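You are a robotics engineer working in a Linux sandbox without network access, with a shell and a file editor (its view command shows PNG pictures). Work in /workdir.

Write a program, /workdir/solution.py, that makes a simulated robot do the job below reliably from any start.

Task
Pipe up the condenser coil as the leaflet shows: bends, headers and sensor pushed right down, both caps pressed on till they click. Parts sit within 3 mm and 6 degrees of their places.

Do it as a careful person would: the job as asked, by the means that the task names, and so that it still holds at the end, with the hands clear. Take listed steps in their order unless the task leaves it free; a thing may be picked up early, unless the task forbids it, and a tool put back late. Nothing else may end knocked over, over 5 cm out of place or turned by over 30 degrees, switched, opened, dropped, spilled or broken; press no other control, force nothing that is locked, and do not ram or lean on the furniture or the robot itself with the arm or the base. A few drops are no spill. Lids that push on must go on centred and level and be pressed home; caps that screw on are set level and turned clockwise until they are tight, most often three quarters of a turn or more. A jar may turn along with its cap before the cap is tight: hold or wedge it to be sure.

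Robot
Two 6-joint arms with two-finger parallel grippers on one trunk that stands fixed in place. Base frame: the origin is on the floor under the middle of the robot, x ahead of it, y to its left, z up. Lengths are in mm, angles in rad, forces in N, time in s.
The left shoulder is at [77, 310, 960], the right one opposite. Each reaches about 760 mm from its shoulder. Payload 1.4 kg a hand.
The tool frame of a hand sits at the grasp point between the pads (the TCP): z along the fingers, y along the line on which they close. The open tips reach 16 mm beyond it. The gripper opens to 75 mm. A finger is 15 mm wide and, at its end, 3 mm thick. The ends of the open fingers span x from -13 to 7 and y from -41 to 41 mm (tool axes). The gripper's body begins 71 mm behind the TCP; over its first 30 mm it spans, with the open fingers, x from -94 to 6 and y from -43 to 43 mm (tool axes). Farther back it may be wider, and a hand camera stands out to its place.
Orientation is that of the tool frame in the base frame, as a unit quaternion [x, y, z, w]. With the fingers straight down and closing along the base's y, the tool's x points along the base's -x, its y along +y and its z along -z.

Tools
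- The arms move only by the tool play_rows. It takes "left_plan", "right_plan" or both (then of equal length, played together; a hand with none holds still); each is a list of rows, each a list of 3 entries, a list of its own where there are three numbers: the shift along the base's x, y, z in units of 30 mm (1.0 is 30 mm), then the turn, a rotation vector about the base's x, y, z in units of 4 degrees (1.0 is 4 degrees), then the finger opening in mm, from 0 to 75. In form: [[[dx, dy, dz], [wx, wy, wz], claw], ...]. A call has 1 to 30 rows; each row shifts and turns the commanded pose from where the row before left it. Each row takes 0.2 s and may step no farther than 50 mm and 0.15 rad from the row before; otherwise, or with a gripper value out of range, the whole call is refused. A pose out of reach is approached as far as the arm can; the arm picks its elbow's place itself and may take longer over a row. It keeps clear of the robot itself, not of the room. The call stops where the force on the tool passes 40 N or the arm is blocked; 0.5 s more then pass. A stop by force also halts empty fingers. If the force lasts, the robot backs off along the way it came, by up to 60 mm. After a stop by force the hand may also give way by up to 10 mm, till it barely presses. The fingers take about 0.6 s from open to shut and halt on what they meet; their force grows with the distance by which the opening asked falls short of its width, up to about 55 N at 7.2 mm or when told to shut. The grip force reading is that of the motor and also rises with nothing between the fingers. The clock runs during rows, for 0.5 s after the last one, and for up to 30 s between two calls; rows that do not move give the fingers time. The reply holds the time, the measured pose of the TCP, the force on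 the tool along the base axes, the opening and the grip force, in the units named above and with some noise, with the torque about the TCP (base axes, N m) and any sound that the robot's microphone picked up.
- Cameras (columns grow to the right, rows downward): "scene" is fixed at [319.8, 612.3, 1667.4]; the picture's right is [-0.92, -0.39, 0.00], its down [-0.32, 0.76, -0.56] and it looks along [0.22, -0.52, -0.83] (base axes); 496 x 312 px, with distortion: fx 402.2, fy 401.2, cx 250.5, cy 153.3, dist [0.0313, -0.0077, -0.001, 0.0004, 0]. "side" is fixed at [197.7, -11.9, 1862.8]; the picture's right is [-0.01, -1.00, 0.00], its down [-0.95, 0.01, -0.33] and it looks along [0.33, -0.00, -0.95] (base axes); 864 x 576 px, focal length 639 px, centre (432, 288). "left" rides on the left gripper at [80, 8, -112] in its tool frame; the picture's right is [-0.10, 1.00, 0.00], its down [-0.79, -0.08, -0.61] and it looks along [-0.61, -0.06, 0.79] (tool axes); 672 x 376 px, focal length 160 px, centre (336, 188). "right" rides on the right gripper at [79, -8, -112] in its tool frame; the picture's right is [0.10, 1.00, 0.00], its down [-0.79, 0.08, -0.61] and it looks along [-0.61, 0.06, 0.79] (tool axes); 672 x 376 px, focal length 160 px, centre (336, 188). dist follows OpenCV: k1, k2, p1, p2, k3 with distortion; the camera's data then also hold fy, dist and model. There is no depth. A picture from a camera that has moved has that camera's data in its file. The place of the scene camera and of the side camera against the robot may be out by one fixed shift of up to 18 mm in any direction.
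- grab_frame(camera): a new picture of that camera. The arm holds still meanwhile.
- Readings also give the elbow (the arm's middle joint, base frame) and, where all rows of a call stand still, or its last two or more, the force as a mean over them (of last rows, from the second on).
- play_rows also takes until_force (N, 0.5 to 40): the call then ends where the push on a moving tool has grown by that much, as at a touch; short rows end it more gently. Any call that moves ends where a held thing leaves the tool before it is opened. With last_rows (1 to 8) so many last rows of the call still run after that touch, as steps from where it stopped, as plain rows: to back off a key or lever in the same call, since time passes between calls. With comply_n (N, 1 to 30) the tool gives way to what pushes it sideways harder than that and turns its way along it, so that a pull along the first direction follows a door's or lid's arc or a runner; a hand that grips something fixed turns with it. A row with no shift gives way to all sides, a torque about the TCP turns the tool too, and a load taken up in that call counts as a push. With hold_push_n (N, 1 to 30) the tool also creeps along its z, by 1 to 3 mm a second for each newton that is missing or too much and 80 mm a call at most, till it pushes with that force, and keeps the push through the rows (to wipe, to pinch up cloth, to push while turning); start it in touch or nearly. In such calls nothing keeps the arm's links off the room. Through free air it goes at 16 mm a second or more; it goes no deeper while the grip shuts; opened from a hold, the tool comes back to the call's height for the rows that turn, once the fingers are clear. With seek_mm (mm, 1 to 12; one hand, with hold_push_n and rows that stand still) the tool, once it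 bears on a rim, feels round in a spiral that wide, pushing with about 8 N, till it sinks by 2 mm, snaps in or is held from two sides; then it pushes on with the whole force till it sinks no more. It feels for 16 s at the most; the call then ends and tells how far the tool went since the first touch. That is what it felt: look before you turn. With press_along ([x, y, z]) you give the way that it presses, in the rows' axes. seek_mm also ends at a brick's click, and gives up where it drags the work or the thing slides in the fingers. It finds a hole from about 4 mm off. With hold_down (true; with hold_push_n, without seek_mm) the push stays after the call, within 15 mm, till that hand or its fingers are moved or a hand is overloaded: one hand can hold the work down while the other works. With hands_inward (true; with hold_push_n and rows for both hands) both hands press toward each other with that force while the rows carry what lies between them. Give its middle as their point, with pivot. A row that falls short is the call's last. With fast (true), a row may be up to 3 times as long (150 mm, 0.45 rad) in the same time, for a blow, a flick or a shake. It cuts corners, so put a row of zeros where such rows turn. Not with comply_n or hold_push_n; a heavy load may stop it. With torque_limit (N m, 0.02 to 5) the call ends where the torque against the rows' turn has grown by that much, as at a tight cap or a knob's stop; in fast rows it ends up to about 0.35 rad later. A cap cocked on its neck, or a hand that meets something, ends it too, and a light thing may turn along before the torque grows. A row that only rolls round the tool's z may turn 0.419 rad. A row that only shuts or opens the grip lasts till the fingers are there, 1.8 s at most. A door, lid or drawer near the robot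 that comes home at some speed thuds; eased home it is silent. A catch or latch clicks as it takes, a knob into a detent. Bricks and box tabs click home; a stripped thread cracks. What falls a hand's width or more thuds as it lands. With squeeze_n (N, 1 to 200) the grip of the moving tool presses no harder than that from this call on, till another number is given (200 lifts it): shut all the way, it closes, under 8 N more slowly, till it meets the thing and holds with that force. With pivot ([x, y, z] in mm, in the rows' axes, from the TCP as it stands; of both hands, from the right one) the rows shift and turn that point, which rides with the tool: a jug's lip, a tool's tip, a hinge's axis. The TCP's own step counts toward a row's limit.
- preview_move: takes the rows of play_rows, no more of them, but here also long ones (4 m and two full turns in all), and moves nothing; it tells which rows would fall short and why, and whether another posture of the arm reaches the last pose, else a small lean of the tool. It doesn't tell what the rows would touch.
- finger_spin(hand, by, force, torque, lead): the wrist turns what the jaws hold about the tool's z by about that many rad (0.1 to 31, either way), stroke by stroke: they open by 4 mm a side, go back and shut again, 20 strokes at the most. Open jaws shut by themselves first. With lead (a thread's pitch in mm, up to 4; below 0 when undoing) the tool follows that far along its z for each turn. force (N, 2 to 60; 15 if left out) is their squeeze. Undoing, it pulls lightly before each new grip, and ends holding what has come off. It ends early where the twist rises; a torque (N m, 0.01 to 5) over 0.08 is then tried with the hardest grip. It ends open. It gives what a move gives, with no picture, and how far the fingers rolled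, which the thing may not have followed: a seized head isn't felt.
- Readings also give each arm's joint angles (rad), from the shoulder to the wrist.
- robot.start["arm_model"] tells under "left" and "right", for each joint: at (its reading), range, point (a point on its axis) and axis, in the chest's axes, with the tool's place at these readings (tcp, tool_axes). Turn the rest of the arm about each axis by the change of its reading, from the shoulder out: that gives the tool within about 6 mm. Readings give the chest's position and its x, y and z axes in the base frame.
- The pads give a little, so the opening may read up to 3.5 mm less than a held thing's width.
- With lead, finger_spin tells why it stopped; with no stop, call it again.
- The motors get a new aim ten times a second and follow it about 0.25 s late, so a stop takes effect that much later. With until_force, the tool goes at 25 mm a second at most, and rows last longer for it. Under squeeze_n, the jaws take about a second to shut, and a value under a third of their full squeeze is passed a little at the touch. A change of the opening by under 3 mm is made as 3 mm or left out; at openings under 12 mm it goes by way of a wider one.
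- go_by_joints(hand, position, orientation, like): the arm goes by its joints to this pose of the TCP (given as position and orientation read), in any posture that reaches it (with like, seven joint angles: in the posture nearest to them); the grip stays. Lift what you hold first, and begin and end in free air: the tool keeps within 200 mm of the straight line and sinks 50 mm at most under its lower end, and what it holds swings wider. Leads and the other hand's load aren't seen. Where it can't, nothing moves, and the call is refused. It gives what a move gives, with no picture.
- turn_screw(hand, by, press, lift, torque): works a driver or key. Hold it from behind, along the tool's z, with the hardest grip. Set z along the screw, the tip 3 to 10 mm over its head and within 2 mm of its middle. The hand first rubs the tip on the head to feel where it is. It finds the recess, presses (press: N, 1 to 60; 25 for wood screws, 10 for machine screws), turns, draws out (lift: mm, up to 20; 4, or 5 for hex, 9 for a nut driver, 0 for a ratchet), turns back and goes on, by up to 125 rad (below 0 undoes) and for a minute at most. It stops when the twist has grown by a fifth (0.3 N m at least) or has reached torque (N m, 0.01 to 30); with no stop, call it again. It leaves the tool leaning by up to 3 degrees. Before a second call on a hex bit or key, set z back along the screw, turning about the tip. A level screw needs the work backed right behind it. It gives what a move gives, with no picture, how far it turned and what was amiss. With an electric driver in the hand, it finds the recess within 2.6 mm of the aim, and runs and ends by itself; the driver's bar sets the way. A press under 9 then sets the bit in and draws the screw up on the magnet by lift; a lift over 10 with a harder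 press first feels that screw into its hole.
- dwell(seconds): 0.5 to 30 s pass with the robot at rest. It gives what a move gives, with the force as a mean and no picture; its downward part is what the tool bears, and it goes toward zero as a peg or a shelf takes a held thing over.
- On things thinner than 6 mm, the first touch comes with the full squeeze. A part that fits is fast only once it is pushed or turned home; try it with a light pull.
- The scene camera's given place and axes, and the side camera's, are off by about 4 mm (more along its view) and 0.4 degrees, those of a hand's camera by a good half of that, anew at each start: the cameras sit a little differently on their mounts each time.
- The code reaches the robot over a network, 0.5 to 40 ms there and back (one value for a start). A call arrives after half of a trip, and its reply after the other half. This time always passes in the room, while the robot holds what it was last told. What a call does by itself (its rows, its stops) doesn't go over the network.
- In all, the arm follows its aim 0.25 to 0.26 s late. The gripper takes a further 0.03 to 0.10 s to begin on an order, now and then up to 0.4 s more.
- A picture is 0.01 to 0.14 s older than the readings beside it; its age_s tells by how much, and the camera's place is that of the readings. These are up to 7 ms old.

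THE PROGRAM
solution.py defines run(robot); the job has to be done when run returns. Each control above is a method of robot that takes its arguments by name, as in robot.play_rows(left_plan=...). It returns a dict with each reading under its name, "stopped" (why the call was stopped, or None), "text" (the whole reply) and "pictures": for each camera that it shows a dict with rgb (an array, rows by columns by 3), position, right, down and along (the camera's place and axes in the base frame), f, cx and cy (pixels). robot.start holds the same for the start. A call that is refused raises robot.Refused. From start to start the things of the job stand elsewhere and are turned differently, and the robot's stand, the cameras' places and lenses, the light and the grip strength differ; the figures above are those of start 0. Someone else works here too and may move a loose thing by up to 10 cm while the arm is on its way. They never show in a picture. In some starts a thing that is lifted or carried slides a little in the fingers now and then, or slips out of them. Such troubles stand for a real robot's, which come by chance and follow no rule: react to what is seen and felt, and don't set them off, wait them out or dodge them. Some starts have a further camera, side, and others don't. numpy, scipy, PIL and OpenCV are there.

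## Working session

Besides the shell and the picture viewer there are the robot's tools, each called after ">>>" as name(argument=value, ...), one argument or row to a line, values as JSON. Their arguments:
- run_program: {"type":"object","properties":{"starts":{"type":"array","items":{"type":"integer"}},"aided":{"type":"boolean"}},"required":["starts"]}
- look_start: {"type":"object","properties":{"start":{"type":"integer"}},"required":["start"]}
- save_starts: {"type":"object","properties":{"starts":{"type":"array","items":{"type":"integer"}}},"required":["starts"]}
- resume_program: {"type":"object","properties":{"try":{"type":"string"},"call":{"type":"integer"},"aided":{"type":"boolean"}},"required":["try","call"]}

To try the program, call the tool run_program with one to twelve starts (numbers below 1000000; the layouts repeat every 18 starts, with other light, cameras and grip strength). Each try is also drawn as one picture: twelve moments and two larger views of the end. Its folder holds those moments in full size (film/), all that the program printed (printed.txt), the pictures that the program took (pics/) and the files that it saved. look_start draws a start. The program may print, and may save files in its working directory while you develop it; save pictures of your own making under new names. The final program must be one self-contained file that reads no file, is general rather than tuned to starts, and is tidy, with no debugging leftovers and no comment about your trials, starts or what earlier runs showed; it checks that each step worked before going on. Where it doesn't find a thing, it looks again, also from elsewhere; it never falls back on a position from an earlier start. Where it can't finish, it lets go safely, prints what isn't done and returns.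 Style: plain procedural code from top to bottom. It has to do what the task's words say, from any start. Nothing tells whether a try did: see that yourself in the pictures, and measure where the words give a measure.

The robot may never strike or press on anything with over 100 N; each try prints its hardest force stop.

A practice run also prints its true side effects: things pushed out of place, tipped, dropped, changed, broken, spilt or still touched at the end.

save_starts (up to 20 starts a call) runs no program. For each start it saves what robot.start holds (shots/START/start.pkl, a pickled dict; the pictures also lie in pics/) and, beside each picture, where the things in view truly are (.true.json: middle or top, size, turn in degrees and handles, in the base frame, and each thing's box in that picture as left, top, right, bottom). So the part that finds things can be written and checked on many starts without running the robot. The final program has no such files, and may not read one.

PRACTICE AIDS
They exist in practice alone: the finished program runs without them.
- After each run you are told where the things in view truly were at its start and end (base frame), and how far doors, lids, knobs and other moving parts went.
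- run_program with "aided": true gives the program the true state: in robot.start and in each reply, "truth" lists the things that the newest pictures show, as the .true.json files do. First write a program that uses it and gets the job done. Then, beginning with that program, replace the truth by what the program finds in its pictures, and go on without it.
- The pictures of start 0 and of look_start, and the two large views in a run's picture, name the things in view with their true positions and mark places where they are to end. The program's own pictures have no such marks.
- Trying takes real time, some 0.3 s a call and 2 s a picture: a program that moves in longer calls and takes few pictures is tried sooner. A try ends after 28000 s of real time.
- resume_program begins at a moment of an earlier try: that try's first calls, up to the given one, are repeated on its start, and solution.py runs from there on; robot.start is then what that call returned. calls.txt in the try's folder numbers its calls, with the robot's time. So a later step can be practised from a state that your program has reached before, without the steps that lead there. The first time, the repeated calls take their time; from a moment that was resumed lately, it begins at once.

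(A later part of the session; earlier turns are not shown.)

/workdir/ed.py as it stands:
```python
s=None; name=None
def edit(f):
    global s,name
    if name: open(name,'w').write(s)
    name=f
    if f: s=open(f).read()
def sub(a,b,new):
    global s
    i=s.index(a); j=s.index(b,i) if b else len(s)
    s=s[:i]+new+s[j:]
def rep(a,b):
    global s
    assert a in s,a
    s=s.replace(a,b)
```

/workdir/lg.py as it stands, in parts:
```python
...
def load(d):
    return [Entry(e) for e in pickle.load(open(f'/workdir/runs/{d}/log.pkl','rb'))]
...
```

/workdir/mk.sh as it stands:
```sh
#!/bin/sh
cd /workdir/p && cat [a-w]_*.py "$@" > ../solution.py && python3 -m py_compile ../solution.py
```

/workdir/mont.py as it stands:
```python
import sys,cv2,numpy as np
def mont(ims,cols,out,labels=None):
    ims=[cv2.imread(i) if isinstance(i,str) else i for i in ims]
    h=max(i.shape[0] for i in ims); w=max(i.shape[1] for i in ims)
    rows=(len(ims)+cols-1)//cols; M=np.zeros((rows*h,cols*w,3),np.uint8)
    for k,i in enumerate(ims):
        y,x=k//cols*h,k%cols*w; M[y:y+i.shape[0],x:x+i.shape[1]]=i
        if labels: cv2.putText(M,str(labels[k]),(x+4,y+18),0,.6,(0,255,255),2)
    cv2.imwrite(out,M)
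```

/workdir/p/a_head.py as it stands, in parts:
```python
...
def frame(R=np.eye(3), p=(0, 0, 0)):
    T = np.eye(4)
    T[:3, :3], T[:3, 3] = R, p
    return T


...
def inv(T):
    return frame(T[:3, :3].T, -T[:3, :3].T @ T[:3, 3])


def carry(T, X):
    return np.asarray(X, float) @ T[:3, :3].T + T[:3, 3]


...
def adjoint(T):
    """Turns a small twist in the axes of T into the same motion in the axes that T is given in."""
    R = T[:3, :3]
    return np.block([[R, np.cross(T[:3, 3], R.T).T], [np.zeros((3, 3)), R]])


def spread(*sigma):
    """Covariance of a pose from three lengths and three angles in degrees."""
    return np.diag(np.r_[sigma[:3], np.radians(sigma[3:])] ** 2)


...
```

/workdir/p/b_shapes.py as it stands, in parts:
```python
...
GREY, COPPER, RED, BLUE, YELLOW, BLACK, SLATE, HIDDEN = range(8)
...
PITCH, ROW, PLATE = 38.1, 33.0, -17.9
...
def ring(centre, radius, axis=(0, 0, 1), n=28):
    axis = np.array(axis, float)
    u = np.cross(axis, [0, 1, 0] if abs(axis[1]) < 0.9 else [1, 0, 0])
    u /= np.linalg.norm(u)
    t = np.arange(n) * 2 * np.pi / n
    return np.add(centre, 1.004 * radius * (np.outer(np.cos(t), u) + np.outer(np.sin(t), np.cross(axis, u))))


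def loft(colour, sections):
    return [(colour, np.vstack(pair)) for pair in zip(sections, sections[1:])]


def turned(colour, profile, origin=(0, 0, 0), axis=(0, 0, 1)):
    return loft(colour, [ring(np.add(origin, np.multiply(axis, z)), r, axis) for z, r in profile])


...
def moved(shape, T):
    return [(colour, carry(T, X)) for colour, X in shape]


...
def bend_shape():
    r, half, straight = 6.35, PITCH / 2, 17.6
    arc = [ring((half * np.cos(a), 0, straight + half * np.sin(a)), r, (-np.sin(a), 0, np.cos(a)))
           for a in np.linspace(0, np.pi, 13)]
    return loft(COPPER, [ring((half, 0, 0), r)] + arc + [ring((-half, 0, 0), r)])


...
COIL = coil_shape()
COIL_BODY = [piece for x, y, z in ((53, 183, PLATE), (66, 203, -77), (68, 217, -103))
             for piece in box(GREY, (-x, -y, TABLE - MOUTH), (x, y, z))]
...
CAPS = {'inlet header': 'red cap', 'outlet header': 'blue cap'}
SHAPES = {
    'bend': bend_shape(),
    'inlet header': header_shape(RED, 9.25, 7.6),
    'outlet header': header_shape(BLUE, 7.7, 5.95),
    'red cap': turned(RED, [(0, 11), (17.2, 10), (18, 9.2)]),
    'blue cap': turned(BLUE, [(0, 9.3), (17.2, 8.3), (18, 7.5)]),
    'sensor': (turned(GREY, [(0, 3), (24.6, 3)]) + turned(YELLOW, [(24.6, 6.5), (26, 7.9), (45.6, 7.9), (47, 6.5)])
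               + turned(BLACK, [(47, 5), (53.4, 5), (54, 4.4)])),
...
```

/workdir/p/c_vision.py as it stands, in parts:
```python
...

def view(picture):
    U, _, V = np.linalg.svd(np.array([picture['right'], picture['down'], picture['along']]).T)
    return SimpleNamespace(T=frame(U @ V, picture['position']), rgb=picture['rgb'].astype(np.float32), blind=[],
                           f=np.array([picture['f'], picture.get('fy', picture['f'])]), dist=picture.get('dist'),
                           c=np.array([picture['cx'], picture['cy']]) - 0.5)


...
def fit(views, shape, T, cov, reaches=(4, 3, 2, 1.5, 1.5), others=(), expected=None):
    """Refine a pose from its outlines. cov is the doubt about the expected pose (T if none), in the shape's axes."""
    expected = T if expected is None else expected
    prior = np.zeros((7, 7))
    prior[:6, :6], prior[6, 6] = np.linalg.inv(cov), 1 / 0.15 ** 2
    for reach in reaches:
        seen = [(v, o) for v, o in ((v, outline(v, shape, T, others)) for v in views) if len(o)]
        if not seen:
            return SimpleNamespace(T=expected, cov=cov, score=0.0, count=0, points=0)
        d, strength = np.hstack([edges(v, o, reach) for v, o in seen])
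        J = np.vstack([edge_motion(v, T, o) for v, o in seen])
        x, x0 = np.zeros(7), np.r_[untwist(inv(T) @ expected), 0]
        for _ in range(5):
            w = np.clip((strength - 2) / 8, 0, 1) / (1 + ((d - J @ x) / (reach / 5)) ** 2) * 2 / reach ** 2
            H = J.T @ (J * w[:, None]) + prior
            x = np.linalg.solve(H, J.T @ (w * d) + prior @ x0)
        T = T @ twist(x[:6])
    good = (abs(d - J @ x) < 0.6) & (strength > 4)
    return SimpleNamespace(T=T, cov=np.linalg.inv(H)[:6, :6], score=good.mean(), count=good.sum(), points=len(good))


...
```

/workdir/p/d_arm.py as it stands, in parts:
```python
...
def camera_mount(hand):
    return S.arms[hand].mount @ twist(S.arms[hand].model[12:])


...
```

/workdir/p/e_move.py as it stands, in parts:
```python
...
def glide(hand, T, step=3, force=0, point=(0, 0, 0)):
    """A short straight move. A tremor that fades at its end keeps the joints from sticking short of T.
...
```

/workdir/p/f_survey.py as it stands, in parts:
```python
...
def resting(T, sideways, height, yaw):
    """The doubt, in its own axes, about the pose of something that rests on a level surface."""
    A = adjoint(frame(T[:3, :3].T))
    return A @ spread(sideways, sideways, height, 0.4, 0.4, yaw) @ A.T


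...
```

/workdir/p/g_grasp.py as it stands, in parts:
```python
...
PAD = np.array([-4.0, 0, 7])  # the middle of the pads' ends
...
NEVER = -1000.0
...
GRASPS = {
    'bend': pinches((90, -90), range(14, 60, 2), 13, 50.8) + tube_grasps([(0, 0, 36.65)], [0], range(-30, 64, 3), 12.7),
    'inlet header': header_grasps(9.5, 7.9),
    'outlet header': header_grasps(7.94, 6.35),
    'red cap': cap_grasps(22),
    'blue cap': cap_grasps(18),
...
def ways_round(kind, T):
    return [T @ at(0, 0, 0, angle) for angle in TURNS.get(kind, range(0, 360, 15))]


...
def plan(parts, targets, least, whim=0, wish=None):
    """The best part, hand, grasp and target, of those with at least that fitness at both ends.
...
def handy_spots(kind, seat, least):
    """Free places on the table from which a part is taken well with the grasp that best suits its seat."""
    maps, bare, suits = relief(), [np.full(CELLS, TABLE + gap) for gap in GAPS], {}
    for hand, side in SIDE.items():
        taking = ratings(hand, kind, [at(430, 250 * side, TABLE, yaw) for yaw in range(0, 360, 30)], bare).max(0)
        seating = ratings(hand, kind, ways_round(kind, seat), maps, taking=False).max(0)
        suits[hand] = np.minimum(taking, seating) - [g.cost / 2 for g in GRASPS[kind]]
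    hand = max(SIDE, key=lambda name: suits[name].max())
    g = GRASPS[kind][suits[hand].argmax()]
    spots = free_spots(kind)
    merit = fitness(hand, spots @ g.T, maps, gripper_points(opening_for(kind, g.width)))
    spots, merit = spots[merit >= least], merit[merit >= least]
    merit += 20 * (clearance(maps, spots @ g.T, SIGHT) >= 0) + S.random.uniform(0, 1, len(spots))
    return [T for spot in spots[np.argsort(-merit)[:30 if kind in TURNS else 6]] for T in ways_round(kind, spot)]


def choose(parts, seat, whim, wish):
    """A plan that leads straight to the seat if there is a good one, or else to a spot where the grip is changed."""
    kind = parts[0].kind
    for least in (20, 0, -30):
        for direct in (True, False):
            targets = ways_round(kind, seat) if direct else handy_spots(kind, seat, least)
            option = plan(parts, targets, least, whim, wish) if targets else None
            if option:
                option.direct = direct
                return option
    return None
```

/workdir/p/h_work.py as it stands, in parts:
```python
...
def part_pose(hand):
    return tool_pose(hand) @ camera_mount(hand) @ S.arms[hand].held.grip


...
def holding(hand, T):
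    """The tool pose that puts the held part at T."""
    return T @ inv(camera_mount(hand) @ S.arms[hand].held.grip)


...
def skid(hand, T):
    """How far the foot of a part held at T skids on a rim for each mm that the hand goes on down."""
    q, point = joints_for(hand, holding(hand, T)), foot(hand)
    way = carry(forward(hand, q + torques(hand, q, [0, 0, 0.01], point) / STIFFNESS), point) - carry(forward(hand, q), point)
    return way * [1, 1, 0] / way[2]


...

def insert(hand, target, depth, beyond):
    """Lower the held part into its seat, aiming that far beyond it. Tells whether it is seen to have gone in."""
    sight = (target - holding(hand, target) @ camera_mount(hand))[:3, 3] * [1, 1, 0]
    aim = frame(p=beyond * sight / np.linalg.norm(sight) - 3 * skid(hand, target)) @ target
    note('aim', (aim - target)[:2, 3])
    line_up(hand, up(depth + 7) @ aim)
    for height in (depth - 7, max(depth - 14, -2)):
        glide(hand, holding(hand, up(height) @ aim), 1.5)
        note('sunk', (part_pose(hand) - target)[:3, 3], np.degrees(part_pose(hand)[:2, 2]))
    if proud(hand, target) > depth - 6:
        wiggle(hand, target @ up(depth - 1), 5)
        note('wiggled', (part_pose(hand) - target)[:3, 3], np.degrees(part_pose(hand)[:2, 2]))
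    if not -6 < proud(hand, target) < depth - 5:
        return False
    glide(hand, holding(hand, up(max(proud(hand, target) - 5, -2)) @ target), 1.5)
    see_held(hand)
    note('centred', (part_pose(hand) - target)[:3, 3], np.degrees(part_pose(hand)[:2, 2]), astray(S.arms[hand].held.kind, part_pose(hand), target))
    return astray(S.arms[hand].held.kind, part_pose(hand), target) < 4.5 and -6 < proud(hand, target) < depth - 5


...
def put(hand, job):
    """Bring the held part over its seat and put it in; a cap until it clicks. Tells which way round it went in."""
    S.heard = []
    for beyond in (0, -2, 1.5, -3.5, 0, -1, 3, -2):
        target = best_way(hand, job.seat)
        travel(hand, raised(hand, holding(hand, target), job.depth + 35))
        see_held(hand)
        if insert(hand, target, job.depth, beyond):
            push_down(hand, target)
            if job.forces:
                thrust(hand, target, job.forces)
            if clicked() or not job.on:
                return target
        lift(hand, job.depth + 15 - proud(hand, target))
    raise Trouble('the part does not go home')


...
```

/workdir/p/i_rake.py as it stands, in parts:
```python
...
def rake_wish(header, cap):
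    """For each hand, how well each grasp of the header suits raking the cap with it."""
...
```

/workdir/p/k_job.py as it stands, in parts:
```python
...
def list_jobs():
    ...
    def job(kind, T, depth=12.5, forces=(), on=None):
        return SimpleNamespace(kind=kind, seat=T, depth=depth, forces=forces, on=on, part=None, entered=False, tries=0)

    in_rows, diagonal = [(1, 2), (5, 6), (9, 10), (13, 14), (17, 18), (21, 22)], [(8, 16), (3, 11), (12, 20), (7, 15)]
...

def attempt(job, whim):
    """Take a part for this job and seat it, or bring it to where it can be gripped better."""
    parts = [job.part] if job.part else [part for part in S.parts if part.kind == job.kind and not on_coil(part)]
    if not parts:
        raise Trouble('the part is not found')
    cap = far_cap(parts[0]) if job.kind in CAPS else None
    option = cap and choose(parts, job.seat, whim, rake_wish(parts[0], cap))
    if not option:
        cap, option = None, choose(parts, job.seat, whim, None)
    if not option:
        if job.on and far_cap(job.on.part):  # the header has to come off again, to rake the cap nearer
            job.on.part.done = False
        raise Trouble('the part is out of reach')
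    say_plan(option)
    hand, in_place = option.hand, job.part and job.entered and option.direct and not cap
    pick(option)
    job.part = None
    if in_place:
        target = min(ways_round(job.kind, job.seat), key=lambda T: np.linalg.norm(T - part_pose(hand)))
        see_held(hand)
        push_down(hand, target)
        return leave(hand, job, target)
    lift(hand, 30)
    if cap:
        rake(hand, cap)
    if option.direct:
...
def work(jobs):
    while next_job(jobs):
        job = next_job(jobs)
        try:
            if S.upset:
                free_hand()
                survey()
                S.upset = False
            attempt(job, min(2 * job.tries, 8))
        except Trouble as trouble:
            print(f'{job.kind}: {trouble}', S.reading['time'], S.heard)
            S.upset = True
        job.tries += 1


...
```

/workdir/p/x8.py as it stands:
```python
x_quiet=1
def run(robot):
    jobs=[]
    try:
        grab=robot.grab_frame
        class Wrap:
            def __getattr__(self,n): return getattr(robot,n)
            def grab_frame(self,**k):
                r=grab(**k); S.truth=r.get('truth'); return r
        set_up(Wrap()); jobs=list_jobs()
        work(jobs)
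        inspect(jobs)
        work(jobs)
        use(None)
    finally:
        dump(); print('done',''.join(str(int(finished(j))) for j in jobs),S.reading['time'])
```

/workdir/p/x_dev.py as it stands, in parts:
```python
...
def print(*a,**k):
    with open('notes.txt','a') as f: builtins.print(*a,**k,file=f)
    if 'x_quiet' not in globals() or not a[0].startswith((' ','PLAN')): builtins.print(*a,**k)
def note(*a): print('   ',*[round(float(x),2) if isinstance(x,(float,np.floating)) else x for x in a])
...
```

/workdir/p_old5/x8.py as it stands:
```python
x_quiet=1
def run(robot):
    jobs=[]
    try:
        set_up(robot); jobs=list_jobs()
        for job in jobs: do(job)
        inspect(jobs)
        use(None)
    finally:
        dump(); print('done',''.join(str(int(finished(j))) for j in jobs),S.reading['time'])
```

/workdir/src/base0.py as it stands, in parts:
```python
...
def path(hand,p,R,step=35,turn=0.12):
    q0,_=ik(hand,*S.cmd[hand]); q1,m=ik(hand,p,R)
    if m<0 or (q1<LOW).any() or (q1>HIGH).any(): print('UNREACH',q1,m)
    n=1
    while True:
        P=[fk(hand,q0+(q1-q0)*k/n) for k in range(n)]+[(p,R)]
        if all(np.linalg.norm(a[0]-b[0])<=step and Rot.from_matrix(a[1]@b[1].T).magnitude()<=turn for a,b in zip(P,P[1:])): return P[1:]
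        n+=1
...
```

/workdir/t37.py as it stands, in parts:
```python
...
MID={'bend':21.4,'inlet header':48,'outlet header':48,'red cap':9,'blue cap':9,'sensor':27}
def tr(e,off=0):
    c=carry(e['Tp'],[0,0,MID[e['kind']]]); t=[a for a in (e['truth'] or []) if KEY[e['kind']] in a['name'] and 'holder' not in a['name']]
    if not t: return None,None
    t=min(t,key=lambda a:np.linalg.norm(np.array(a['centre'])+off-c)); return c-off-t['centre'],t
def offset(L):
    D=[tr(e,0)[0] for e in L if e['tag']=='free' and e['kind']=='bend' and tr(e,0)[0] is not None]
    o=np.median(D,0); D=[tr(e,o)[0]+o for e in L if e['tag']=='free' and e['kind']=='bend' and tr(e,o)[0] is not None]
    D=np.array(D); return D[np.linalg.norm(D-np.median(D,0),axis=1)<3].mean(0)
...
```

```bash
cd /workdir; cat > t39.py <<'EOF'
# replay pick + held fits offline with other shapes / priors; errors vs truth
import os; os.environ['OMP_NUM_THREADS']='1'; os.environ['OPENBLAS_NUM_THREADS']='1'
from lg import *
import lg
from t37 import tr,offset,MID
def oth(e): return [x for k,t in e['parts'] if t is not None and ('Tp' not in e or np.linalg.norm(t[:3,3]-e['Tp'][:3,3])>15) for x in moved(SHAPES[k],t)]
def groups(L):
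    G=[]; pre=[]; held=[]
    for e in L:
        if e['tag']=='pre':
            if held: G.append((pre,held)); pre=[]; held=[]
            if pre and (e['time']-pre[-1]['time']>25 or e['kind']!=pre[-1]['kind']): pre=[]
            pre.append(e)
        elif e['tag']=='held': held.append(e)
    if held: G.append((pre,held))
    return G
def job(d):
    L=load(d); off=offset(L); out=[]
    for pre,held in groups(L):
        held=[e for e in held if e['Tp'][2,3]>830 and tr(e,off)[1] is not None][:3]
        if len(pre)<3 or not held: continue
        kind=pre[0]['kind']; sh=SHAPES[kind]; e=pre[0]
        T0=min((t for k,t in e['parts'] if k==kind and t is not None),key=lambda t:np.linalg.norm((t-e['Tp'])[:3,3]))
        ot=oth(e)+moved(COIL+COIL_BODY,e['coil'])
        f=fit([e['v']],sh,e['Tp'],resting(T0,*REST),(3,2,1.5,1.5),ot,T0)
        gT=inv(pre[-1]['Tp'])@pre[-1]['T']@inv(MOUNT)
        shake = adjoint(gT) @ spread(*SHAKE) @ adjoint(gT).T
        for e in pre[1:]:
            f=fit([e['v']],sh,f.T,f.cov+shake,(4,3,2,1.5,1.5),ot)
        g=inv(e['T'])@f.T; old=inv(e['T'])@e['Tp']; logged=inv(held[0]['T'])@held[0]['gripped']
        y=inv(MOUNT)[:3,1]; g[:3,3]+=y*(y@(logged-g)[:3,3])
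        rows=[]; grip=g
        for e in held:
            v=e['v']; T=v.T@g; ot=oth(e)+moved(COIL+COIL_BODY,e['coil'])
            A=adjoint(inv(T)@v.T@inv(MOUNT)@frame(p=PAD))
            h=fit([v],sh,v.T@grip,A@spread(2.5,1,2.5,5,6,5)@A.T,(6,4,3,2,1.5,1.5),ot,T) if kind in CAPS else fit([v],sh,v.T@grip,spread(*FIRM),others=ot,expected=T)
            grip=inv(v.T)@h.T
            err,t=tr(e,off); true=carry(e['Tp'],[0,0,MID[kind]])-err
            s=(e['Tp']-e['T'])[:3,3]*[1,1,0]; s/=np.linalg.norm(s); B=np.array([s,[-s[1],s[0],0],[0,0,1]])
            rows.append(np.r_[B@(carry(T,[0,0,MID[kind]])-true),B@(carry(h.T,[0,0,MID[kind]])-true),h.score])
        s=(inv(T)@v.T)[:3,3]
        if kind=='bend': kind+=' crown' if abs(s[0])>0.6*np.linalg.norm(s) else ' legs'
        out.append((kind,d,held[0]['time'],np.mean(rows,0)))
    return out
MOUNT=frame(np.array([[0,1,0],[-0.79,0,-0.61],[-0.61,0,0.79]]).T/np.array([1,.998,.998]),(80,0,-112))
REST=(8,2,1); SHAKE=(0.7,1.3,0.7,0.15,0.15,0.15); FIRM=(1,1,1,2,2,2)
if __name__=='__main__':
    from multiprocessing import Pool
    import glob
    runs=[os.path.basename(p) for p in sorted(glob.glob('runs/'+sys.argv[1]))]
    for a in sys.argv[2:]:
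        exec(a)
        with Pool(2) as P: R=sum(P.map(job,runs),[])
        print('##',a)
        for k in sorted({r[0] for r in R}):
            A=np.array([r[3] for r in R if r[0]==k]); print('%-14s n%2d'%(k,len(A)),'med',np.median(A,0),'mad',1.48*np.median(abs(A-np.median(A,0)),0)[:6],'worst',abs(A[:,3]).max().round(1))
            if 'V' in globals():
                for r in R:
                    if r[0]==k: print('     ',r[1],round(r[2]),r[3])
EOF
python3 - <<'EOF'
import ed
ed.edit('p/c_vision.py')
ed.rep("1 / 0.15 ** 2","1 / SWELL ** 2")
ed.rep("def view(picture):","SWELL = 0.15  # how far, in pixels, blur and shading may shift all of an outline outwards or inwards\n\n\ndef view(picture):")
ed.edit(None)
EOF
time timeout 550 python3 t39.py '026*' 'V=1'
```

```text
## V=1
bend crown     n24 med [ 2.51 -0.16 -1.15  2.47 -0.27 -0.68  0.74] mad [0.93 0.81 0.69 0.85 0.4  0.56] worst 4.2
      026_start104 564 [ 2.03 -0.46 -0.74  1.9  -0.36 -0.93  0.65]
      026_start104 634 [ 3.55  0.21 -0.38  3.2  -0.01  0.44  0.79]
      026_start104 790 [ 1.78 -0.03 -0.79  1.9  -0.59 -1.22  0.7 ]
      026_start104 861 [ 1.13  0.42 -1.67  1.67  0.02 -0.8   0.77]
      026_start111 565 [ 2.18 -0.88 -0.92  2.11 -0.54 -0.61  0.83]
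      026_start111 634 [ 2.14 -1.21 -0.95  1.74  0.39 -0.23  0.69]
      026_start111 756 [ 1.52 -0.5  -1.24  1.26 -0.4  -0.85  0.81]
      026_start111 824 [ 0.53 -0.71 -0.53  0.91 -0.04 -0.45  0.69]
      026_start113 595 [ 4.22  0.38 -1.86  4.18 -0.25 -1.26  0.66]
      026_start113 780 [3.76 0.76 4.13 4.01 0.12 2.86 0.67]
      026_start113 877 [ 2.97 -0.11  1.79  2.44 -0.46 -0.06  0.69]
      026_start113 1129 [ 3.53  0.9  -1.34  3.68  0.47 -1.33  0.79]
      026_start118 617 [ 1.03 -0.86 -2.48  1.47 -0.94 -1.51  0.67]
      026_start118 730 [ 1.28  0.58 -1.52  1.38  0.42 -0.95  0.86]
      026_start118 814 [ 3.11 -0.35  1.03  2.84 -0.7  -0.69  0.7 ]
      026_start118 944 [ 3.71  0.08 -1.68  3.62 -0.29 -1.15  0.8 ]
      026_start128 549 [ 1.86 -0.18 -1.98  2.1  -0.44 -1.31  0.6 ]
      026_start128 626 [ 2.92  0.4  -1.05  2.94  0.01 -0.42  0.86]
      026_start128 700 [ 2.53 -0.15 -1.34  2.51 -0.05 -0.65  0.74]
      026_start128 773 [ 2.48  0.6  -1.36  2.54 -0.03 -0.67  0.79]
      026_start139 612 [ 2.67 -1.12 -1.92  3.04 -0.93 -1.38  0.74]
      026_start139 693 [ 2.23 -0.29 -1.28  2.32 -0.13 -0.55  0.87]
      026_start139 769 [ 2.81 -0.88 -1.07  2.7  -0.78 -0.38  0.8 ]
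      026_start139 839 [ 3.04 -0.65  4.25  2.96 -0.34  3.99  0.59]
bend legs      n36 med [ 1.54 -0.19 -0.47  1.4  -0.22 -0.42  0.83] mad [0.84 0.77 0.27 0.67 0.31 0.37] worst 2.6
      026_start104 110 [ 2.81 -0.36 -0.41  2.48 -0.33 -0.37  0.7 ]
      026_start104 186 [ 2.85 -0.31 -1.32  1.58 -0.45 -0.29  0.67]
      026_start104 265 [ 2.44 -0.16  0.43  2.26 -0.42 -0.51  0.72]
      026_start104 337 [ 1.83 -0.7  -0.59  1.54 -0.44 -0.07  0.71]
      026_start104 413 [ 0.63  0.09  0.12  1.06 -0.06 -0.73  0.73]
      026_start104 485 [ 0.41  0.17 -1.27  0.76  0.23 -0.38  0.73]
      026_start111 105 [ 0.54 -0.02 -0.21 -0.02  0.07 -0.14  0.89]
      026_start111 185 [ 1.76 -1.09 -0.66  0.48  0.18 -0.17  0.86]
      026_start111 266 [ 1.37 -0.95  0.02  0.88 -0.38 -0.21  0.88]
      026_start111 340 [ 1.37 -1.24 -0.3   1.3  -0.2  -0.46  0.8 ]
      026_start111 410 [ 2.24 -0.99 -0.5   1.83 -0.32 -0.66  0.9 ]
      026_start111 483 [ 1.04 -1.69 -0.29  1.19 -0.52 -0.54  0.82]
      026_start113 105 [ 4.69  0.12 -0.9   2.61  0.15 -0.1   0.86]
      026_start113 204 [ 1.9   0.46  0.91  1.49 -0.56  0.22  0.68]
      026_start113 300 [ 1.45 -0.05  0.37  1.46 -0.09  0.13  0.88]
      026_start113 371 [ 1.78  0.91 -0.46  1.74 -0.32 -0.51  0.66]
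      026_start113 444 [ 1.9   0.34 -0.07  1.6   0.42 -0.44  0.83]
      026_start113 520 [ 1.24  1.02 -0.48  1.6   0.17 -1.21  0.77]
      026_start118 107 [ 0.49 -0.18 -0.37  0.48  0.26  0.24  0.9 ]
      026_start118 187 [ 3.21  0.51 -0.65  2.52 -0.38 -0.19  0.81]
      026_start118 275 [ 0.26 -0.8  -0.81  0.37 -0.01 -0.47  0.85]
      026_start118 364 [ 2.02  0.53 -0.4   2.04 -0.52 -0.39  0.85]
      026_start118 444 [ 0.49 -1.08 -0.38  0.58 -0.3  -0.56  0.81]
      026_start118 528 [ 2.6   0.4  -0.58  2.58 -0.28 -0.96  0.84]
      026_start128 106 [ 1.99  0.11 -0.73  0.92  0.23 -0.16  0.92]
      026_start128 178 [ 3.29  0.85 -0.99  1.72 -0.07 -0.35  0.83]
      026_start128 251 [ 1.   -0.21 -0.6   0.7  -0.13 -0.08  0.9 ]
      026_start128 321 [ 0.59  1.03 -0.47  1.1   0.06 -0.7   0.81]
      026_start128 399 [ 1.51 -0.31 -0.47  1.4  -0.18 -0.79  0.82]
      026_start128 475 [ 1.06  0.9  -0.08  1.33 -0.25 -0.45  0.76]
      026_start139 107 [ 1.24 -0.56 -0.64  0.71 -0.3  -0.08  0.85]
      026_start139 175 [ 1.57 -0.4  -1.33  1.46 -0.18 -0.84  0.86]
      026_start139 250 [ 2.14 -0.23 -0.5   1.41  0.01 -0.28  0.83]
      026_start139 328 [ 2.33 -0.34 -0.64  2.13 -0.49 -0.86  0.84]
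      026_start139 457 [ 1.13 -0.74 -0.92  1.19 -0.48 -1.01  0.86]
      026_start139 532 [ 0.14 -0.36  0.15  0.28 -0.34 -0.7   0.77]
blue cap       n 6 med [-1.05  0.35 -0.18 -0.77  0.08 -0.37  0.77] mad [1.23 0.75 0.14 1.22 0.5  0.19] worst 2.2
      026_start104 1387 [ 0.95  0.23  1.57  0.99  0.98 -0.11  0.68]
      026_start111 1477 [-2.49 -1.47 -0.34 -2.16 -0.83 -0.39  0.75]
      026_start113 1659 [-0.94  0.76 -0.09 -0.51  0.05 -0.59  0.61]
      026_start118 1608 [-1.16  0.48 -0.28 -0.93 -0.52 -0.35  0.91]
      026_start128 1084 [-0.83  0.96 -0.22 -0.6   0.1  -0.41  0.82]
      026_start139 1201 [-2.68 -0.25 -0.13 -2.23  0.17 -0.14  0.78]
inlet header   n 6 med [-0.89 -0.55 -0.27 -0.74 -0.4  -0.28  0.82] mad [0.56 0.59 0.65 0.29 0.32 0.24] worst 1.1
      026_start104 1055 [-0.89  0.33  0.3  -0.5  -0.1   0.03  0.8 ]
      026_start111 915 [-1.46 -0.92 -0.89 -1.15 -0.4  -0.66  0.84]
      026_start113 1311 [-0.53 -0.12 -0.29 -0.6  -0.68 -0.38  0.8 ]
      026_start118 1311 [-1.34 -1.18  1.98 -1.03 -1.02 -0.13  0.86]
      026_start128 847 [-0.49 -0.51 -0.58 -0.62 -0.39 -0.46  0.81]
      026_start139 924 [-0.88 -0.59 -0.26 -0.87 -0.25 -0.19  0.86]
outlet header  n 6 med [-0.56  0.13 -0.29 -0.78  0.17 -0.18  0.79] mad [0.5  1.8  0.42 0.21 0.36 0.45] worst 3.6
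      026_start104 1206 [ 1.42 -1.32  0.75  3.59 -1.18  0.74  0.72]
      026_start111 1048 [-1.46 -1.26 -0.64 -0.98  0.03 -0.59  0.83]
      026_start113 1464 [-0.82  1.18 -0.4  -0.73  0.46 -0.26  0.81]
      026_start118 1393 [-0.93  0.6  -0.58  1.65 -0.33 -1.01  0.74]
      026_start128 926 [-0.26  1.5  -0.19 -0.84  0.36 -0.11  0.81]
      026_start139 1026 [-0.31 -0.35 -0.02 -0.87  0.31  0.02  0.78]
red cap        n 5 med [-0.43 -0.27 -0.45  0.09 -0.32 -0.54  0.92] mad [1.55 0.58 0.26 1.9  0.03 0.09] worst 1.8
      026_start104 1292 [ 1.11  0.12 -1.81  1.78 -0.32 -0.91  0.83]
      026_start113 1548 [-1.8  -0.69 -0.25 -1.73 -0.32 -0.54  0.79]
      026_start118 1481 [-1.48 -0.24 -0.47 -1.19 -0.3  -0.55  0.94]
      026_start128 1000 [ 0.3  -0.27 -0.45  0.66 -0.22 -0.48  0.92]
      026_start139 1107 [-0.43 -0.84 -0.28  0.09 -0.7  -0.32  0.95]
sensor         n 6 med [ 3.17  0.   -0.87  3.69 -0.26 -0.95  0.81] mad [2.19 1.13 0.4  1.95 0.17 0.32] worst 5.2
      026_start104 1472 [ 4.88 -0.22 -0.36  5.16  0.6  -0.53  0.88]
      026_start111 1560 [ 1.45 -1.38 -0.78  2.09 -0.2  -0.65  0.8 ]
      026_start113 1745 [ 4.84  0.89 -0.73  5.11  0.19 -1.08  0.78]
      026_start118 1685 [ 4.32  0.23 -1.46  4.83 -0.39 -1.48  0.87]
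      026_start128 1157 [ 2.02  0.65 -1.27  2.55 -0.32 -0.93  0.83]
      026_start139 1294 [ 1.88 -1.01 -0.97  2.47 -0.37 -0.98  0.8 ]
real	0m34.892s
user	1m7.593s
sys	0m0.420s
```

```bash
cd /workdir; cat > t40.py <<'EOF'
def bend2(r):
    half, straight = PITCH / 2, 17.6
    arc = [ring((half * np.cos(a), 0, straight + half * np.sin(a)), r, (-np.sin(a), 0, np.cos(a))) for a in np.linspace(0, np.pi, 13)]
    return loft(COPPER, [ring((half, 0, 0), r)] + arc + [ring((-half, 0, 0), r)])
def sens2(s):
    return (turned(GREY, [(0, 3), (24.6, 3)]) + turned(YELLOW, [(24.6+s, 6.5-s), (26+s/2, 7.9-s), (45.6-s/2, 7.9-s), (47-s, 6.5-s)]) + turned(BLACK, [(47-s, 5-s), (53.4-s, 5-s), (54-s, 4.4-s)]))
def caps2(s):
    SHAPES['red cap']=turned(RED, [(s, 11-s), (17.2-s, 10-s), (18-s, 9.2-s)]); SHAPES['blue cap']=turned(BLUE, [(s, 9.3-s), (17.2-s, 8.3-s), (18-s, 7.5-s)])
EOF
sed -i "s|^REST=|exec(open('t40.py').read())\nREST=|" t39.py
time timeout 570 python3 t39.py '026*' "SHAPES['bend']=bend2(5.98);SHAPES['sensor']=sens2(0.4)" "import lg; lg.SWELL=0.4" "import lg; lg.SWELL=1.0" "REST=(8,1,1)" "REST=(8,2,1); lg.SWELL=0.4; SHAKE=(0.4,1.0,0.4,0.1,0.1,0.1)"
```

```text
## SHAPES['bend']=bend2(5.98);SHAPES['sensor']=sens2(0.4)
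bend crown     n24 med [ 0.05 -0.19 -0.76 -0.08 -0.19 -0.25  0.74] mad [0.84 0.71 0.5  0.98 0.35 0.38] worst 2.1
bend legs      n36 med [ 0.06 -0.2  -0.21  0.14 -0.17 -0.15  0.88] mad [0.9  0.73 0.38 0.57 0.25 0.19] worst 1.4
blue cap       n 6 med [-1.05  0.35 -0.18 -0.77  0.08 -0.37  0.77] mad [1.23 0.75 0.14 1.22 0.5  0.19] worst 2.2
inlet header   n 6 med [-0.9  -0.55 -0.27 -0.75 -0.39 -0.28  0.82] mad [0.57 0.59 0.64 0.28 0.32 0.25] worst 1.1
outlet header  n 6 med [-0.56  0.13 -0.29 -0.79  0.17 -0.18  0.79] mad [0.5  1.8  0.42 0.2  0.36 0.44] worst 3.6
red cap        n 5 med [-0.43 -0.27 -0.45  0.09 -0.32 -0.54  0.92] mad [1.55 0.58 0.26 1.9  0.03 0.09] worst 1.8
sensor         n 6 med [-0.86 -0.01 -0.3  -0.51 -0.21 -0.41  0.84] mad [2.18 1.12 0.29 1.78 0.17 0.32] worst 2.4
## import lg; lg.SWELL=0.4
bend crown     n24 med [ 0.18 -0.18 -0.77  0.07 -0.19 -0.35  0.74] mad [0.85 0.75 0.57 0.69 0.34 0.45] worst 2.0
bend legs      n36 med [ 0.16 -0.2  -0.23  0.16 -0.17 -0.12  0.87] mad [0.96 0.73 0.3  0.69 0.27 0.17] worst 1.6
blue cap       n 6 med [-0.98  0.34 -0.34 -0.81  0.06 -0.48  0.82] mad [1.47 0.75 0.26 1.37 0.5  0.13] worst 2.0
inlet header   n 6 med [-0.93 -0.56 -0.27 -0.81 -0.39 -0.27  0.82] mad [0.52 0.6  0.63 0.27 0.33 0.23] worst 1.1
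outlet header  n 6 med [-0.41  0.16 -0.32 -0.57  0.06 -0.23  0.79] mad [0.5  1.77 0.42 0.27 0.48 0.42] worst 3.9
red cap        n 5 med [-0.2  -0.27 -0.51 -0.09 -0.3  -0.52  0.89] mad [0.8  0.59 0.33 1.37 0.16 0.22] worst 2.2
sensor         n 6 med [-1.03 -0.   -0.36 -0.86 -0.21 -0.43  0.82] mad [1.49 1.14 0.48 1.48 0.17 0.19] worst 2.3
## import lg; lg.SWELL=1.0
bend crown     n24 med [ 0.13 -0.17 -0.69  0.12 -0.18 -0.4   0.75] mad [1.1  0.78 0.59 0.77 0.4  0.38] worst 2.1
bend legs      n36 med [ 0.15 -0.2  -0.23  0.11 -0.16 -0.1   0.87] mad [1.11 0.73 0.32 0.67 0.28 0.19] worst 1.8
blue cap       n 6 med [-0.7   0.33 -0.38 -0.73  0.03 -0.46  0.82] mad [1.56 0.75 0.42 1.55 0.48 0.18] worst 2.0
inlet header   n 6 med [-0.94 -0.56 -0.27 -0.81 -0.39 -0.27  0.82] mad [0.5  0.59 0.63 0.28 0.32 0.23] worst 1.1
outlet header  n 6 med [-0.4   0.17 -0.32 -0.48  0.03 -0.25  0.79] mad [0.53 1.77 0.42 0.38 0.52 0.42] worst 4.2
red cap        n 5 med [-0.3  -0.27 -0.54 -0.04 -0.42 -0.53  0.88] mad [1.06 0.59 0.46 0.86 0.19 0.29] worst 2.6
sensor         n 6 med [-1.28 -0.01 -0.38 -1.17 -0.21 -0.43  0.82] mad [1.03 1.15 0.5  1.15 0.17 0.18] worst 2.3
## REST=(8,1,1)
bend crown     n24 med [-0.76 -0.19 -0.66 -0.8  -0.2  -0.33  0.74] mad [1.   0.76 0.51 1.04 0.35 0.28] worst 2.0
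bend legs      n36 med [-0.6  -0.19 -0.15 -0.06 -0.16 -0.08  0.86] mad [0.98 0.73 0.46 0.69 0.26 0.2 ] worst 2.1
blue cap       n 6 med [-0.97  0.33 -0.32 -0.99  0.   -0.39  0.81] mad [1.72 0.75 0.43 1.7  0.47 0.15] worst 2.9
inlet header   n 6 med [-0.93 -0.56 -0.27 -0.81 -0.39 -0.28  0.82] mad [0.51 0.6  0.64 0.26 0.33 0.23] worst 1.1
outlet header  n 6 med [-0.41  0.16 -0.33 -0.47  0.03 -0.26  0.78] mad [0.53 1.78 0.42 0.37 0.51 0.41] worst 4.2
red cap        n 5 med [-1.09 -0.27 -0.53 -0.83 -0.34 -0.52  0.87] mad [0.68 0.59 0.31 0.97 0.25 0.2 ] worst 3.6
sensor         n 6 med [-1.06 -0.   -0.41 -0.95 -0.21 -0.44  0.82] mad [1.3  1.14 0.46 1.4  0.17 0.2 ] worst 2.4
## REST=(8,2,1); lg.SWELL=0.4; SHAKE=(0.4,1.0,0.4,0.1,0.1,0.1)
bend crown     n24 med [ 0.63 -0.18 -0.74  0.46 -0.2  -0.39  0.74] mad [1.01 0.74 0.5  0.86 0.34 0.42] worst 2.4
bend legs      n36 med [ 0.17 -0.21 -0.21  0.13 -0.17 -0.11  0.86] mad [0.89 0.73 0.35 0.62 0.26 0.17] worst 1.4
blue cap       n 6 med [-0.69  0.34 -0.39 -0.54  0.05 -0.54  0.83] mad [1.39 0.74 0.33 1.29 0.49 0.17] worst 1.6
inlet header   n 6 med [-0.97 -0.57 -0.28 -0.81 -0.39 -0.27  0.82] mad [0.53 0.63 0.63 0.29 0.32 0.23] worst 1.1
outlet header  n 6 med [-0.4   0.16 -0.34 -0.54  0.06 -0.25  0.78] mad [0.52 1.78 0.46 0.3  0.48 0.42] worst 3.9
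red cap        n 5 med [ 0.22 -0.27 -0.58  0.73 -0.32 -0.54  0.88] mad [1.5  0.59 0.47 0.99 0.15 0.33] worst 1.9
sensor         n 6 med [-0.39  0.   -0.44 -0.33 -0.2  -0.46  0.83] mad [1.55 1.15 0.47 1.55 0.17 0.25] worst 1.8
real	3m9.490s
user	5m57.722s
sys	0m1.658s
```

```bash
cd /workdir; rm -rf p_old6; cp -r p p_old6; python3 - <<'EOF'
import ed
from ed import edit,sub,rep
edit('p/c_vision.py')
rep("SWELL = 0.15","SWELL = 0.3")
edit('p/b_shapes.py')
rep("r, half, straight = 6.35,","r, half, straight = 6.0,")
sub("    'sensor': (turned(GREY","}\n","""    'sensor': (turned(GREY, [(0, 3), (24.9, 3)]) + turned(YELLOW, [(24.9, 6.2), (26.2, 7.55), (45.4, 7.55), (46.7, 6.2)])
               + turned(BLACK, [(46.7, 4.7), (53.1, 4.7), (53.7, 4.1)])),
""")
edit('p/g_grasp.py')
rep("suits[hand] = np.minimum(taking, seating) - [g.cost / 2 for g in GRASPS[kind]]",
    "worse = np.minimum(taking, seating)\n        suits[hand] = np.where(worse >= least, worse - [g.cost / 2 for g in GRASPS[kind]], NEVER)")
rep("    g = GRASPS[kind][suits[hand].argmax()]\n","    if suits[hand].max() == NEVER:\n        return []\n    g = GRASPS[kind][suits[hand].argmax()]\n")
sub("def choose(",None,'''def choose(parts, job, wish=None):
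    """A plan that leads straight to the seat if there is a good one, or else to a spot where the grip is changed."""
    ways = [(least, direct) for least in (20, 0, -30) for direct in (True, False)]
    for least, direct in sorted(ways, key=lambda way: job.set_down and not way[1]):
        targets = ways_round(job.kind, job.seat) if direct else handy_spots(job.kind, job.seat, least)
        option = plan(parts, targets, least, min(2 * job.tries, 8), wish) if targets else None
        if option:
            option.direct = direct
            return option
    return None


''')
edit('p/k_job.py')
rep("part=None, entered=False, tries=0)","part=None, entered=False,\n                               set_down=False, tries=0)")
rep("def attempt(job, whim):","def attempt(job):")
rep("choose(parts, job.seat, whim, rake_wish(parts[0], cap))","choose(parts, job, rake_wish(parts[0], cap))")
rep("choose(parts, job.seat, whim, None)","choose(parts, job)")
rep("attempt(job, min(2 * job.tries, 8))","attempt(job)")
rep("    job.part = None\n    if in_place","    job.part, job.set_down = None, not option.direct\n    if in_place")
edit('p/h_work.py')
rep('''def insert(hand, target, depth, beyond):
    """Lower the held part into its seat, aiming that far beyond it. Tells whether it is seen to have gone in."""
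    sight = (target - holding(hand, target) @ camera_mount(hand))[:3, 3] * [1, 1, 0]
    aim = frame(p=beyond * sight / np.linalg.norm(sight) - 3 * skid(hand, target)) @ target
''','''def away(hand, T):
    """The level direction from the hand's camera to a part held at T, along which it is judged least well."""
    sight = (T - holding(hand, T) @ camera_mount(hand))[:3, 3] * [1, 1, 0]
    return sight / np.linalg.norm(sight)


def hemmed_in(hand):
    """Whether the held part is stopped both ways when it is nudged to and fro, as it is inside a tube but not beside it."""
    T = part_pose(hand)
    for way in (-away(hand, T), away(hand, T)):
        glide(hand, holding(hand, frame(p=8 * way) @ T), 2)
        note('nudged', (part_pose(hand) - T)[:3, 3] @ way, (part_pose(hand) - T)[:3, 3])
        if (part_pose(hand) - T)[:3, 3] @ way > 5:
            return False
    glide(hand, holding(hand, T), 2)
    return True


def insert(hand, target, depth, beyond):
    """Lower the held part into its seat, aiming that far beyond it. Tells whether it is seen to have gone in."""
    aim = frame(p=beyond * away(hand, target) - 3 * skid(hand, target)) @ target
''')
rep("for beyond in (0, -2, 1.5, -3.5, 0, -1, 3, -2):","for beyond in (0, 2, -2, 0, 3.5, -3.5, 1, -1):")
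rep("if insert(hand, target, job.depth, beyond):","if insert(hand, target, job.depth, beyond) and (job.kind != 'sensor' or hemmed_in(hand)):")
edit(None)
EOF
grep -n "choose(" *.py p/*.py | head -20; cat t17.py t25.py
```

```text
solution.py:1004:def choose(parts, seat, whim, wish):
solution.py:1456:    option = cap and choose(parts, job.seat, whim, rake_wish(parts[0], cap))
solution.py:1458:        cap, option = None, choose(parts, job.seat, whim, None)
t17.py:12:        o=choose(parts,j.seat,0,None)
t18.py:11:    o=choose(parts,j.seat,0,None)
p/g_grasp.py:134:def choose(parts, job, wish=None):
p/k_job.py:51:    option = cap and choose(parts, job, rake_wish(parts[0], cap))
p/k_job.py:53:        cap, option = None, choose(parts, job)
from t15 import *
for s in map(int,sys.argv[1:]):
    jobs=scene(s,False)
    B=[p.T[:2,3] for p in S.parts if p.kind=='bend' and p.T[2,3]>743]
    (x,y),(a,b),yaw=cv2.minAreaRect(np.array(B,np.float32)); 
    if a<b: a,yaw=b,yaw+90
    S.fixtures+=moved(box(SLATE,(-a/2-21,-34,TABLE),(a/2+21,34,BLOCK)),at(x,y,0,yaw))
    print('==',s,S.coil[:2,3])
    for j in jobs:
      for k in range(3):
        parts=[p for p in S.parts if p.kind==j.kind and not p.done]; t=time.time()
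        o=choose(parts,j.seat,0,None)
        if not o: print('NO PLAN',j.kind); parts[0].T=j.seat; parts[0].done=True; break
        T=o.part.T@o.grasp.T; U=o.target@o.grasp.T
        m=margin(o.hand,np.array([T,U])); g=clearance(relief(),np.array([T,U]),gripper_points(opening_for(o.part.kind,o.grasp.width)))
        if k or not o.direct or m.min()<10 or g.min()<2 or (clearance(relief(),T[None],SIGHT)<0).any(): print(k,'%.0fs'%(time.time()-t),'' if o.direct else 'VIA %s'%o.target[:2,3],'sight',clearance(relief(),T[None],SIGHT),end=' '); say_plan(o)
        o.part.T=o.target; o.part.done=o.direct
        if o.direct: break
from t15 import *
def full(s):
    jobs=scene(s,False)
    B=[p.T[:2,3] for p in S.parts if p.kind=='bend' and p.T[2,3]>743]
    (x,y),(a,b),yaw=cv2.minAreaRect(np.array(B,np.float32)); 
    if a<b: a,yaw=b,yaw+90
    S.fixtures+=moved(box(SLATE,(-a/2-21,-34,TABLE),(a/2+21,34,BLOCK)),at(x,y,0,yaw))
    return jobs
def upto(jobs,n):
    for j in jobs[:n]:
        p=[p for p in S.parts if p.kind==j.kind and not p.done][0]; p.T=j.seat; p.done=True
if __name__=='__main__':
    jobs=full(3); upto(jobs,12)
    cap=[p for p in S.parts if p.kind=='red cap'][0]; print(cap.T[:3,3],S.coil[:3,3])
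    maps=relief(); im=np.clip((maps[0]-735)*1.5,0,255).astype(np.uint8); cv2.imwrite('v/a.png',cv2.resize(im[130:380,300:620][::-1,::-1],None,fx=3,fy=3,interpolation=0))
    for hand in SIDE:
      for h in (5,8,11):
        print(hand,h)
        for t in range(0,70,6):
            G=pinches(range(-180,180,10),[t],h,22); P=cap.T[:3,3]; poses=at(*P)@np.array([g.T for g in G])
            c=clearance(maps,poses,gripper_points(38)); r=reach_merit(hand,poses)
            print('%2d'%t,''.join(' ' if b<0 else '.' if a<0 else str(int(min(a,9))) for a,b in zip(c,r)))
```

```bash
cd /workdir; diff -r p_old6 p | grep -c '^[<>]'; grep -n "hemmed_in\|set_down\|SWELL" p/*.py | cut -c1-150; sed -i 's/o=choose(parts,j.seat,0,None)/o=choose(parts,j)/; s/o.part.T=o.target; o.part.done=o.direct/o.part.T=o.target; o.part.done=o.direct; j.set_down=not o.direct/' t17.py; ./mk.sh x_dev.py x8.py; export OMP_NUM_THREADS=1; (timeout 500 python3 t17.py 3 2 > /tmp/a.txt &  timeout 500 python3 t17.py 6 10 13 > /tmp/b.txt; wait); cat /tmp/a.txt /tmp/b.txt | cut -c1-200
```

```text
68
p/c_vision.py:3:SWELL = 0.3  # how far, in pixels, blur and shading may shift all of an outline outwards or inwards
p/c_vision.py:108:    prior[:6, :6], prior[6, 6] = np.linalg.inv(cov), 1 / SWELL ** 2
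p/g_grasp.py:137:    for least, direct in sorted(ways, key=lambda way: job.set_down and not way[1]):
p/h_work.py:147:def hemmed_in(hand):
p/h_work.py:282:        if insert(hand, target, job.depth, beyond) and (job.kind != 'sensor' or hemmed_in(hand)):
p/k_job.py:16:                               set_down=False, tries=0)
p/k_job.py:61:    job.part, job.set_down = None, not option.direct
== 3 [664. -14.]
0 0s  sight [-5.] PLAN 0s  bend right 71 [ 497. -164.  745.] tilt 54 cant 0 50.8 margin [26. 25.] gap [2. 4.]
0 0s  sight [-5.] PLAN 0s  bend right 73 [487.   4. 745.] tilt 46 cant 0 50.8 margin [46. 32.] gap [2. 4.]
0 1s VIA [ 370. -120.] sight [12.] PLAN 0s VIA [ 370. -120.] bend right 120 [ 500. -206.  745.] tilt 0 cant 0 12.7 margin [27. 48.] gap [ 6. 12.]
1 0s  sight [6.] PLAN 0s  bend left 119 [ 370. -120.  740.] tilt 54 cant 0 12.7 margin [52. 28.] gap [6. 6.]
0 7s  sight [12.] PLAN 0s  red cap left 45 [561. 242. 740.] tilt 56 cant 0 22 margin [32. 14.] gap [0. 8.]
0 13s  sight [12.] PLAN 0s  blue cap right 39 [ 765. -412.  740.] tilt 56 cant 0 18 margin [ 5. 53.] gap [0. 8.]
== 2 [667.   7.]
0 0s  sight [-5.] PLAN 0s  bend right 68 [ 482. -122.  745.] tilt 56 cant 0 50.8 margin [32. 21.] gap [2. 4.]
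0 0s  sight [12.] PLAN 0s  red cap left 89 [705. 344. 740.] tilt 54 cant 0 22 margin [37. 10.] gap [4. 8.]
== 6 [664.   1.]
0 5s VIA [400. 330.] sight [12.] PLAN 0s VIA [400. 330.] inlet header left 113 [752. 279. 745.] tilt 56 cant 0 15.8 margin [25. 35.] gap [ 4. 12.]
1 0s  sight [12.] PLAN 0s  inlet header left 122 [400. 330. 740.] tilt 60 cant 0 15.8 margin [21. 30.] gap [ 4. 12.]
== 10 [655. -17.]
== 13 [637. -50.]
```

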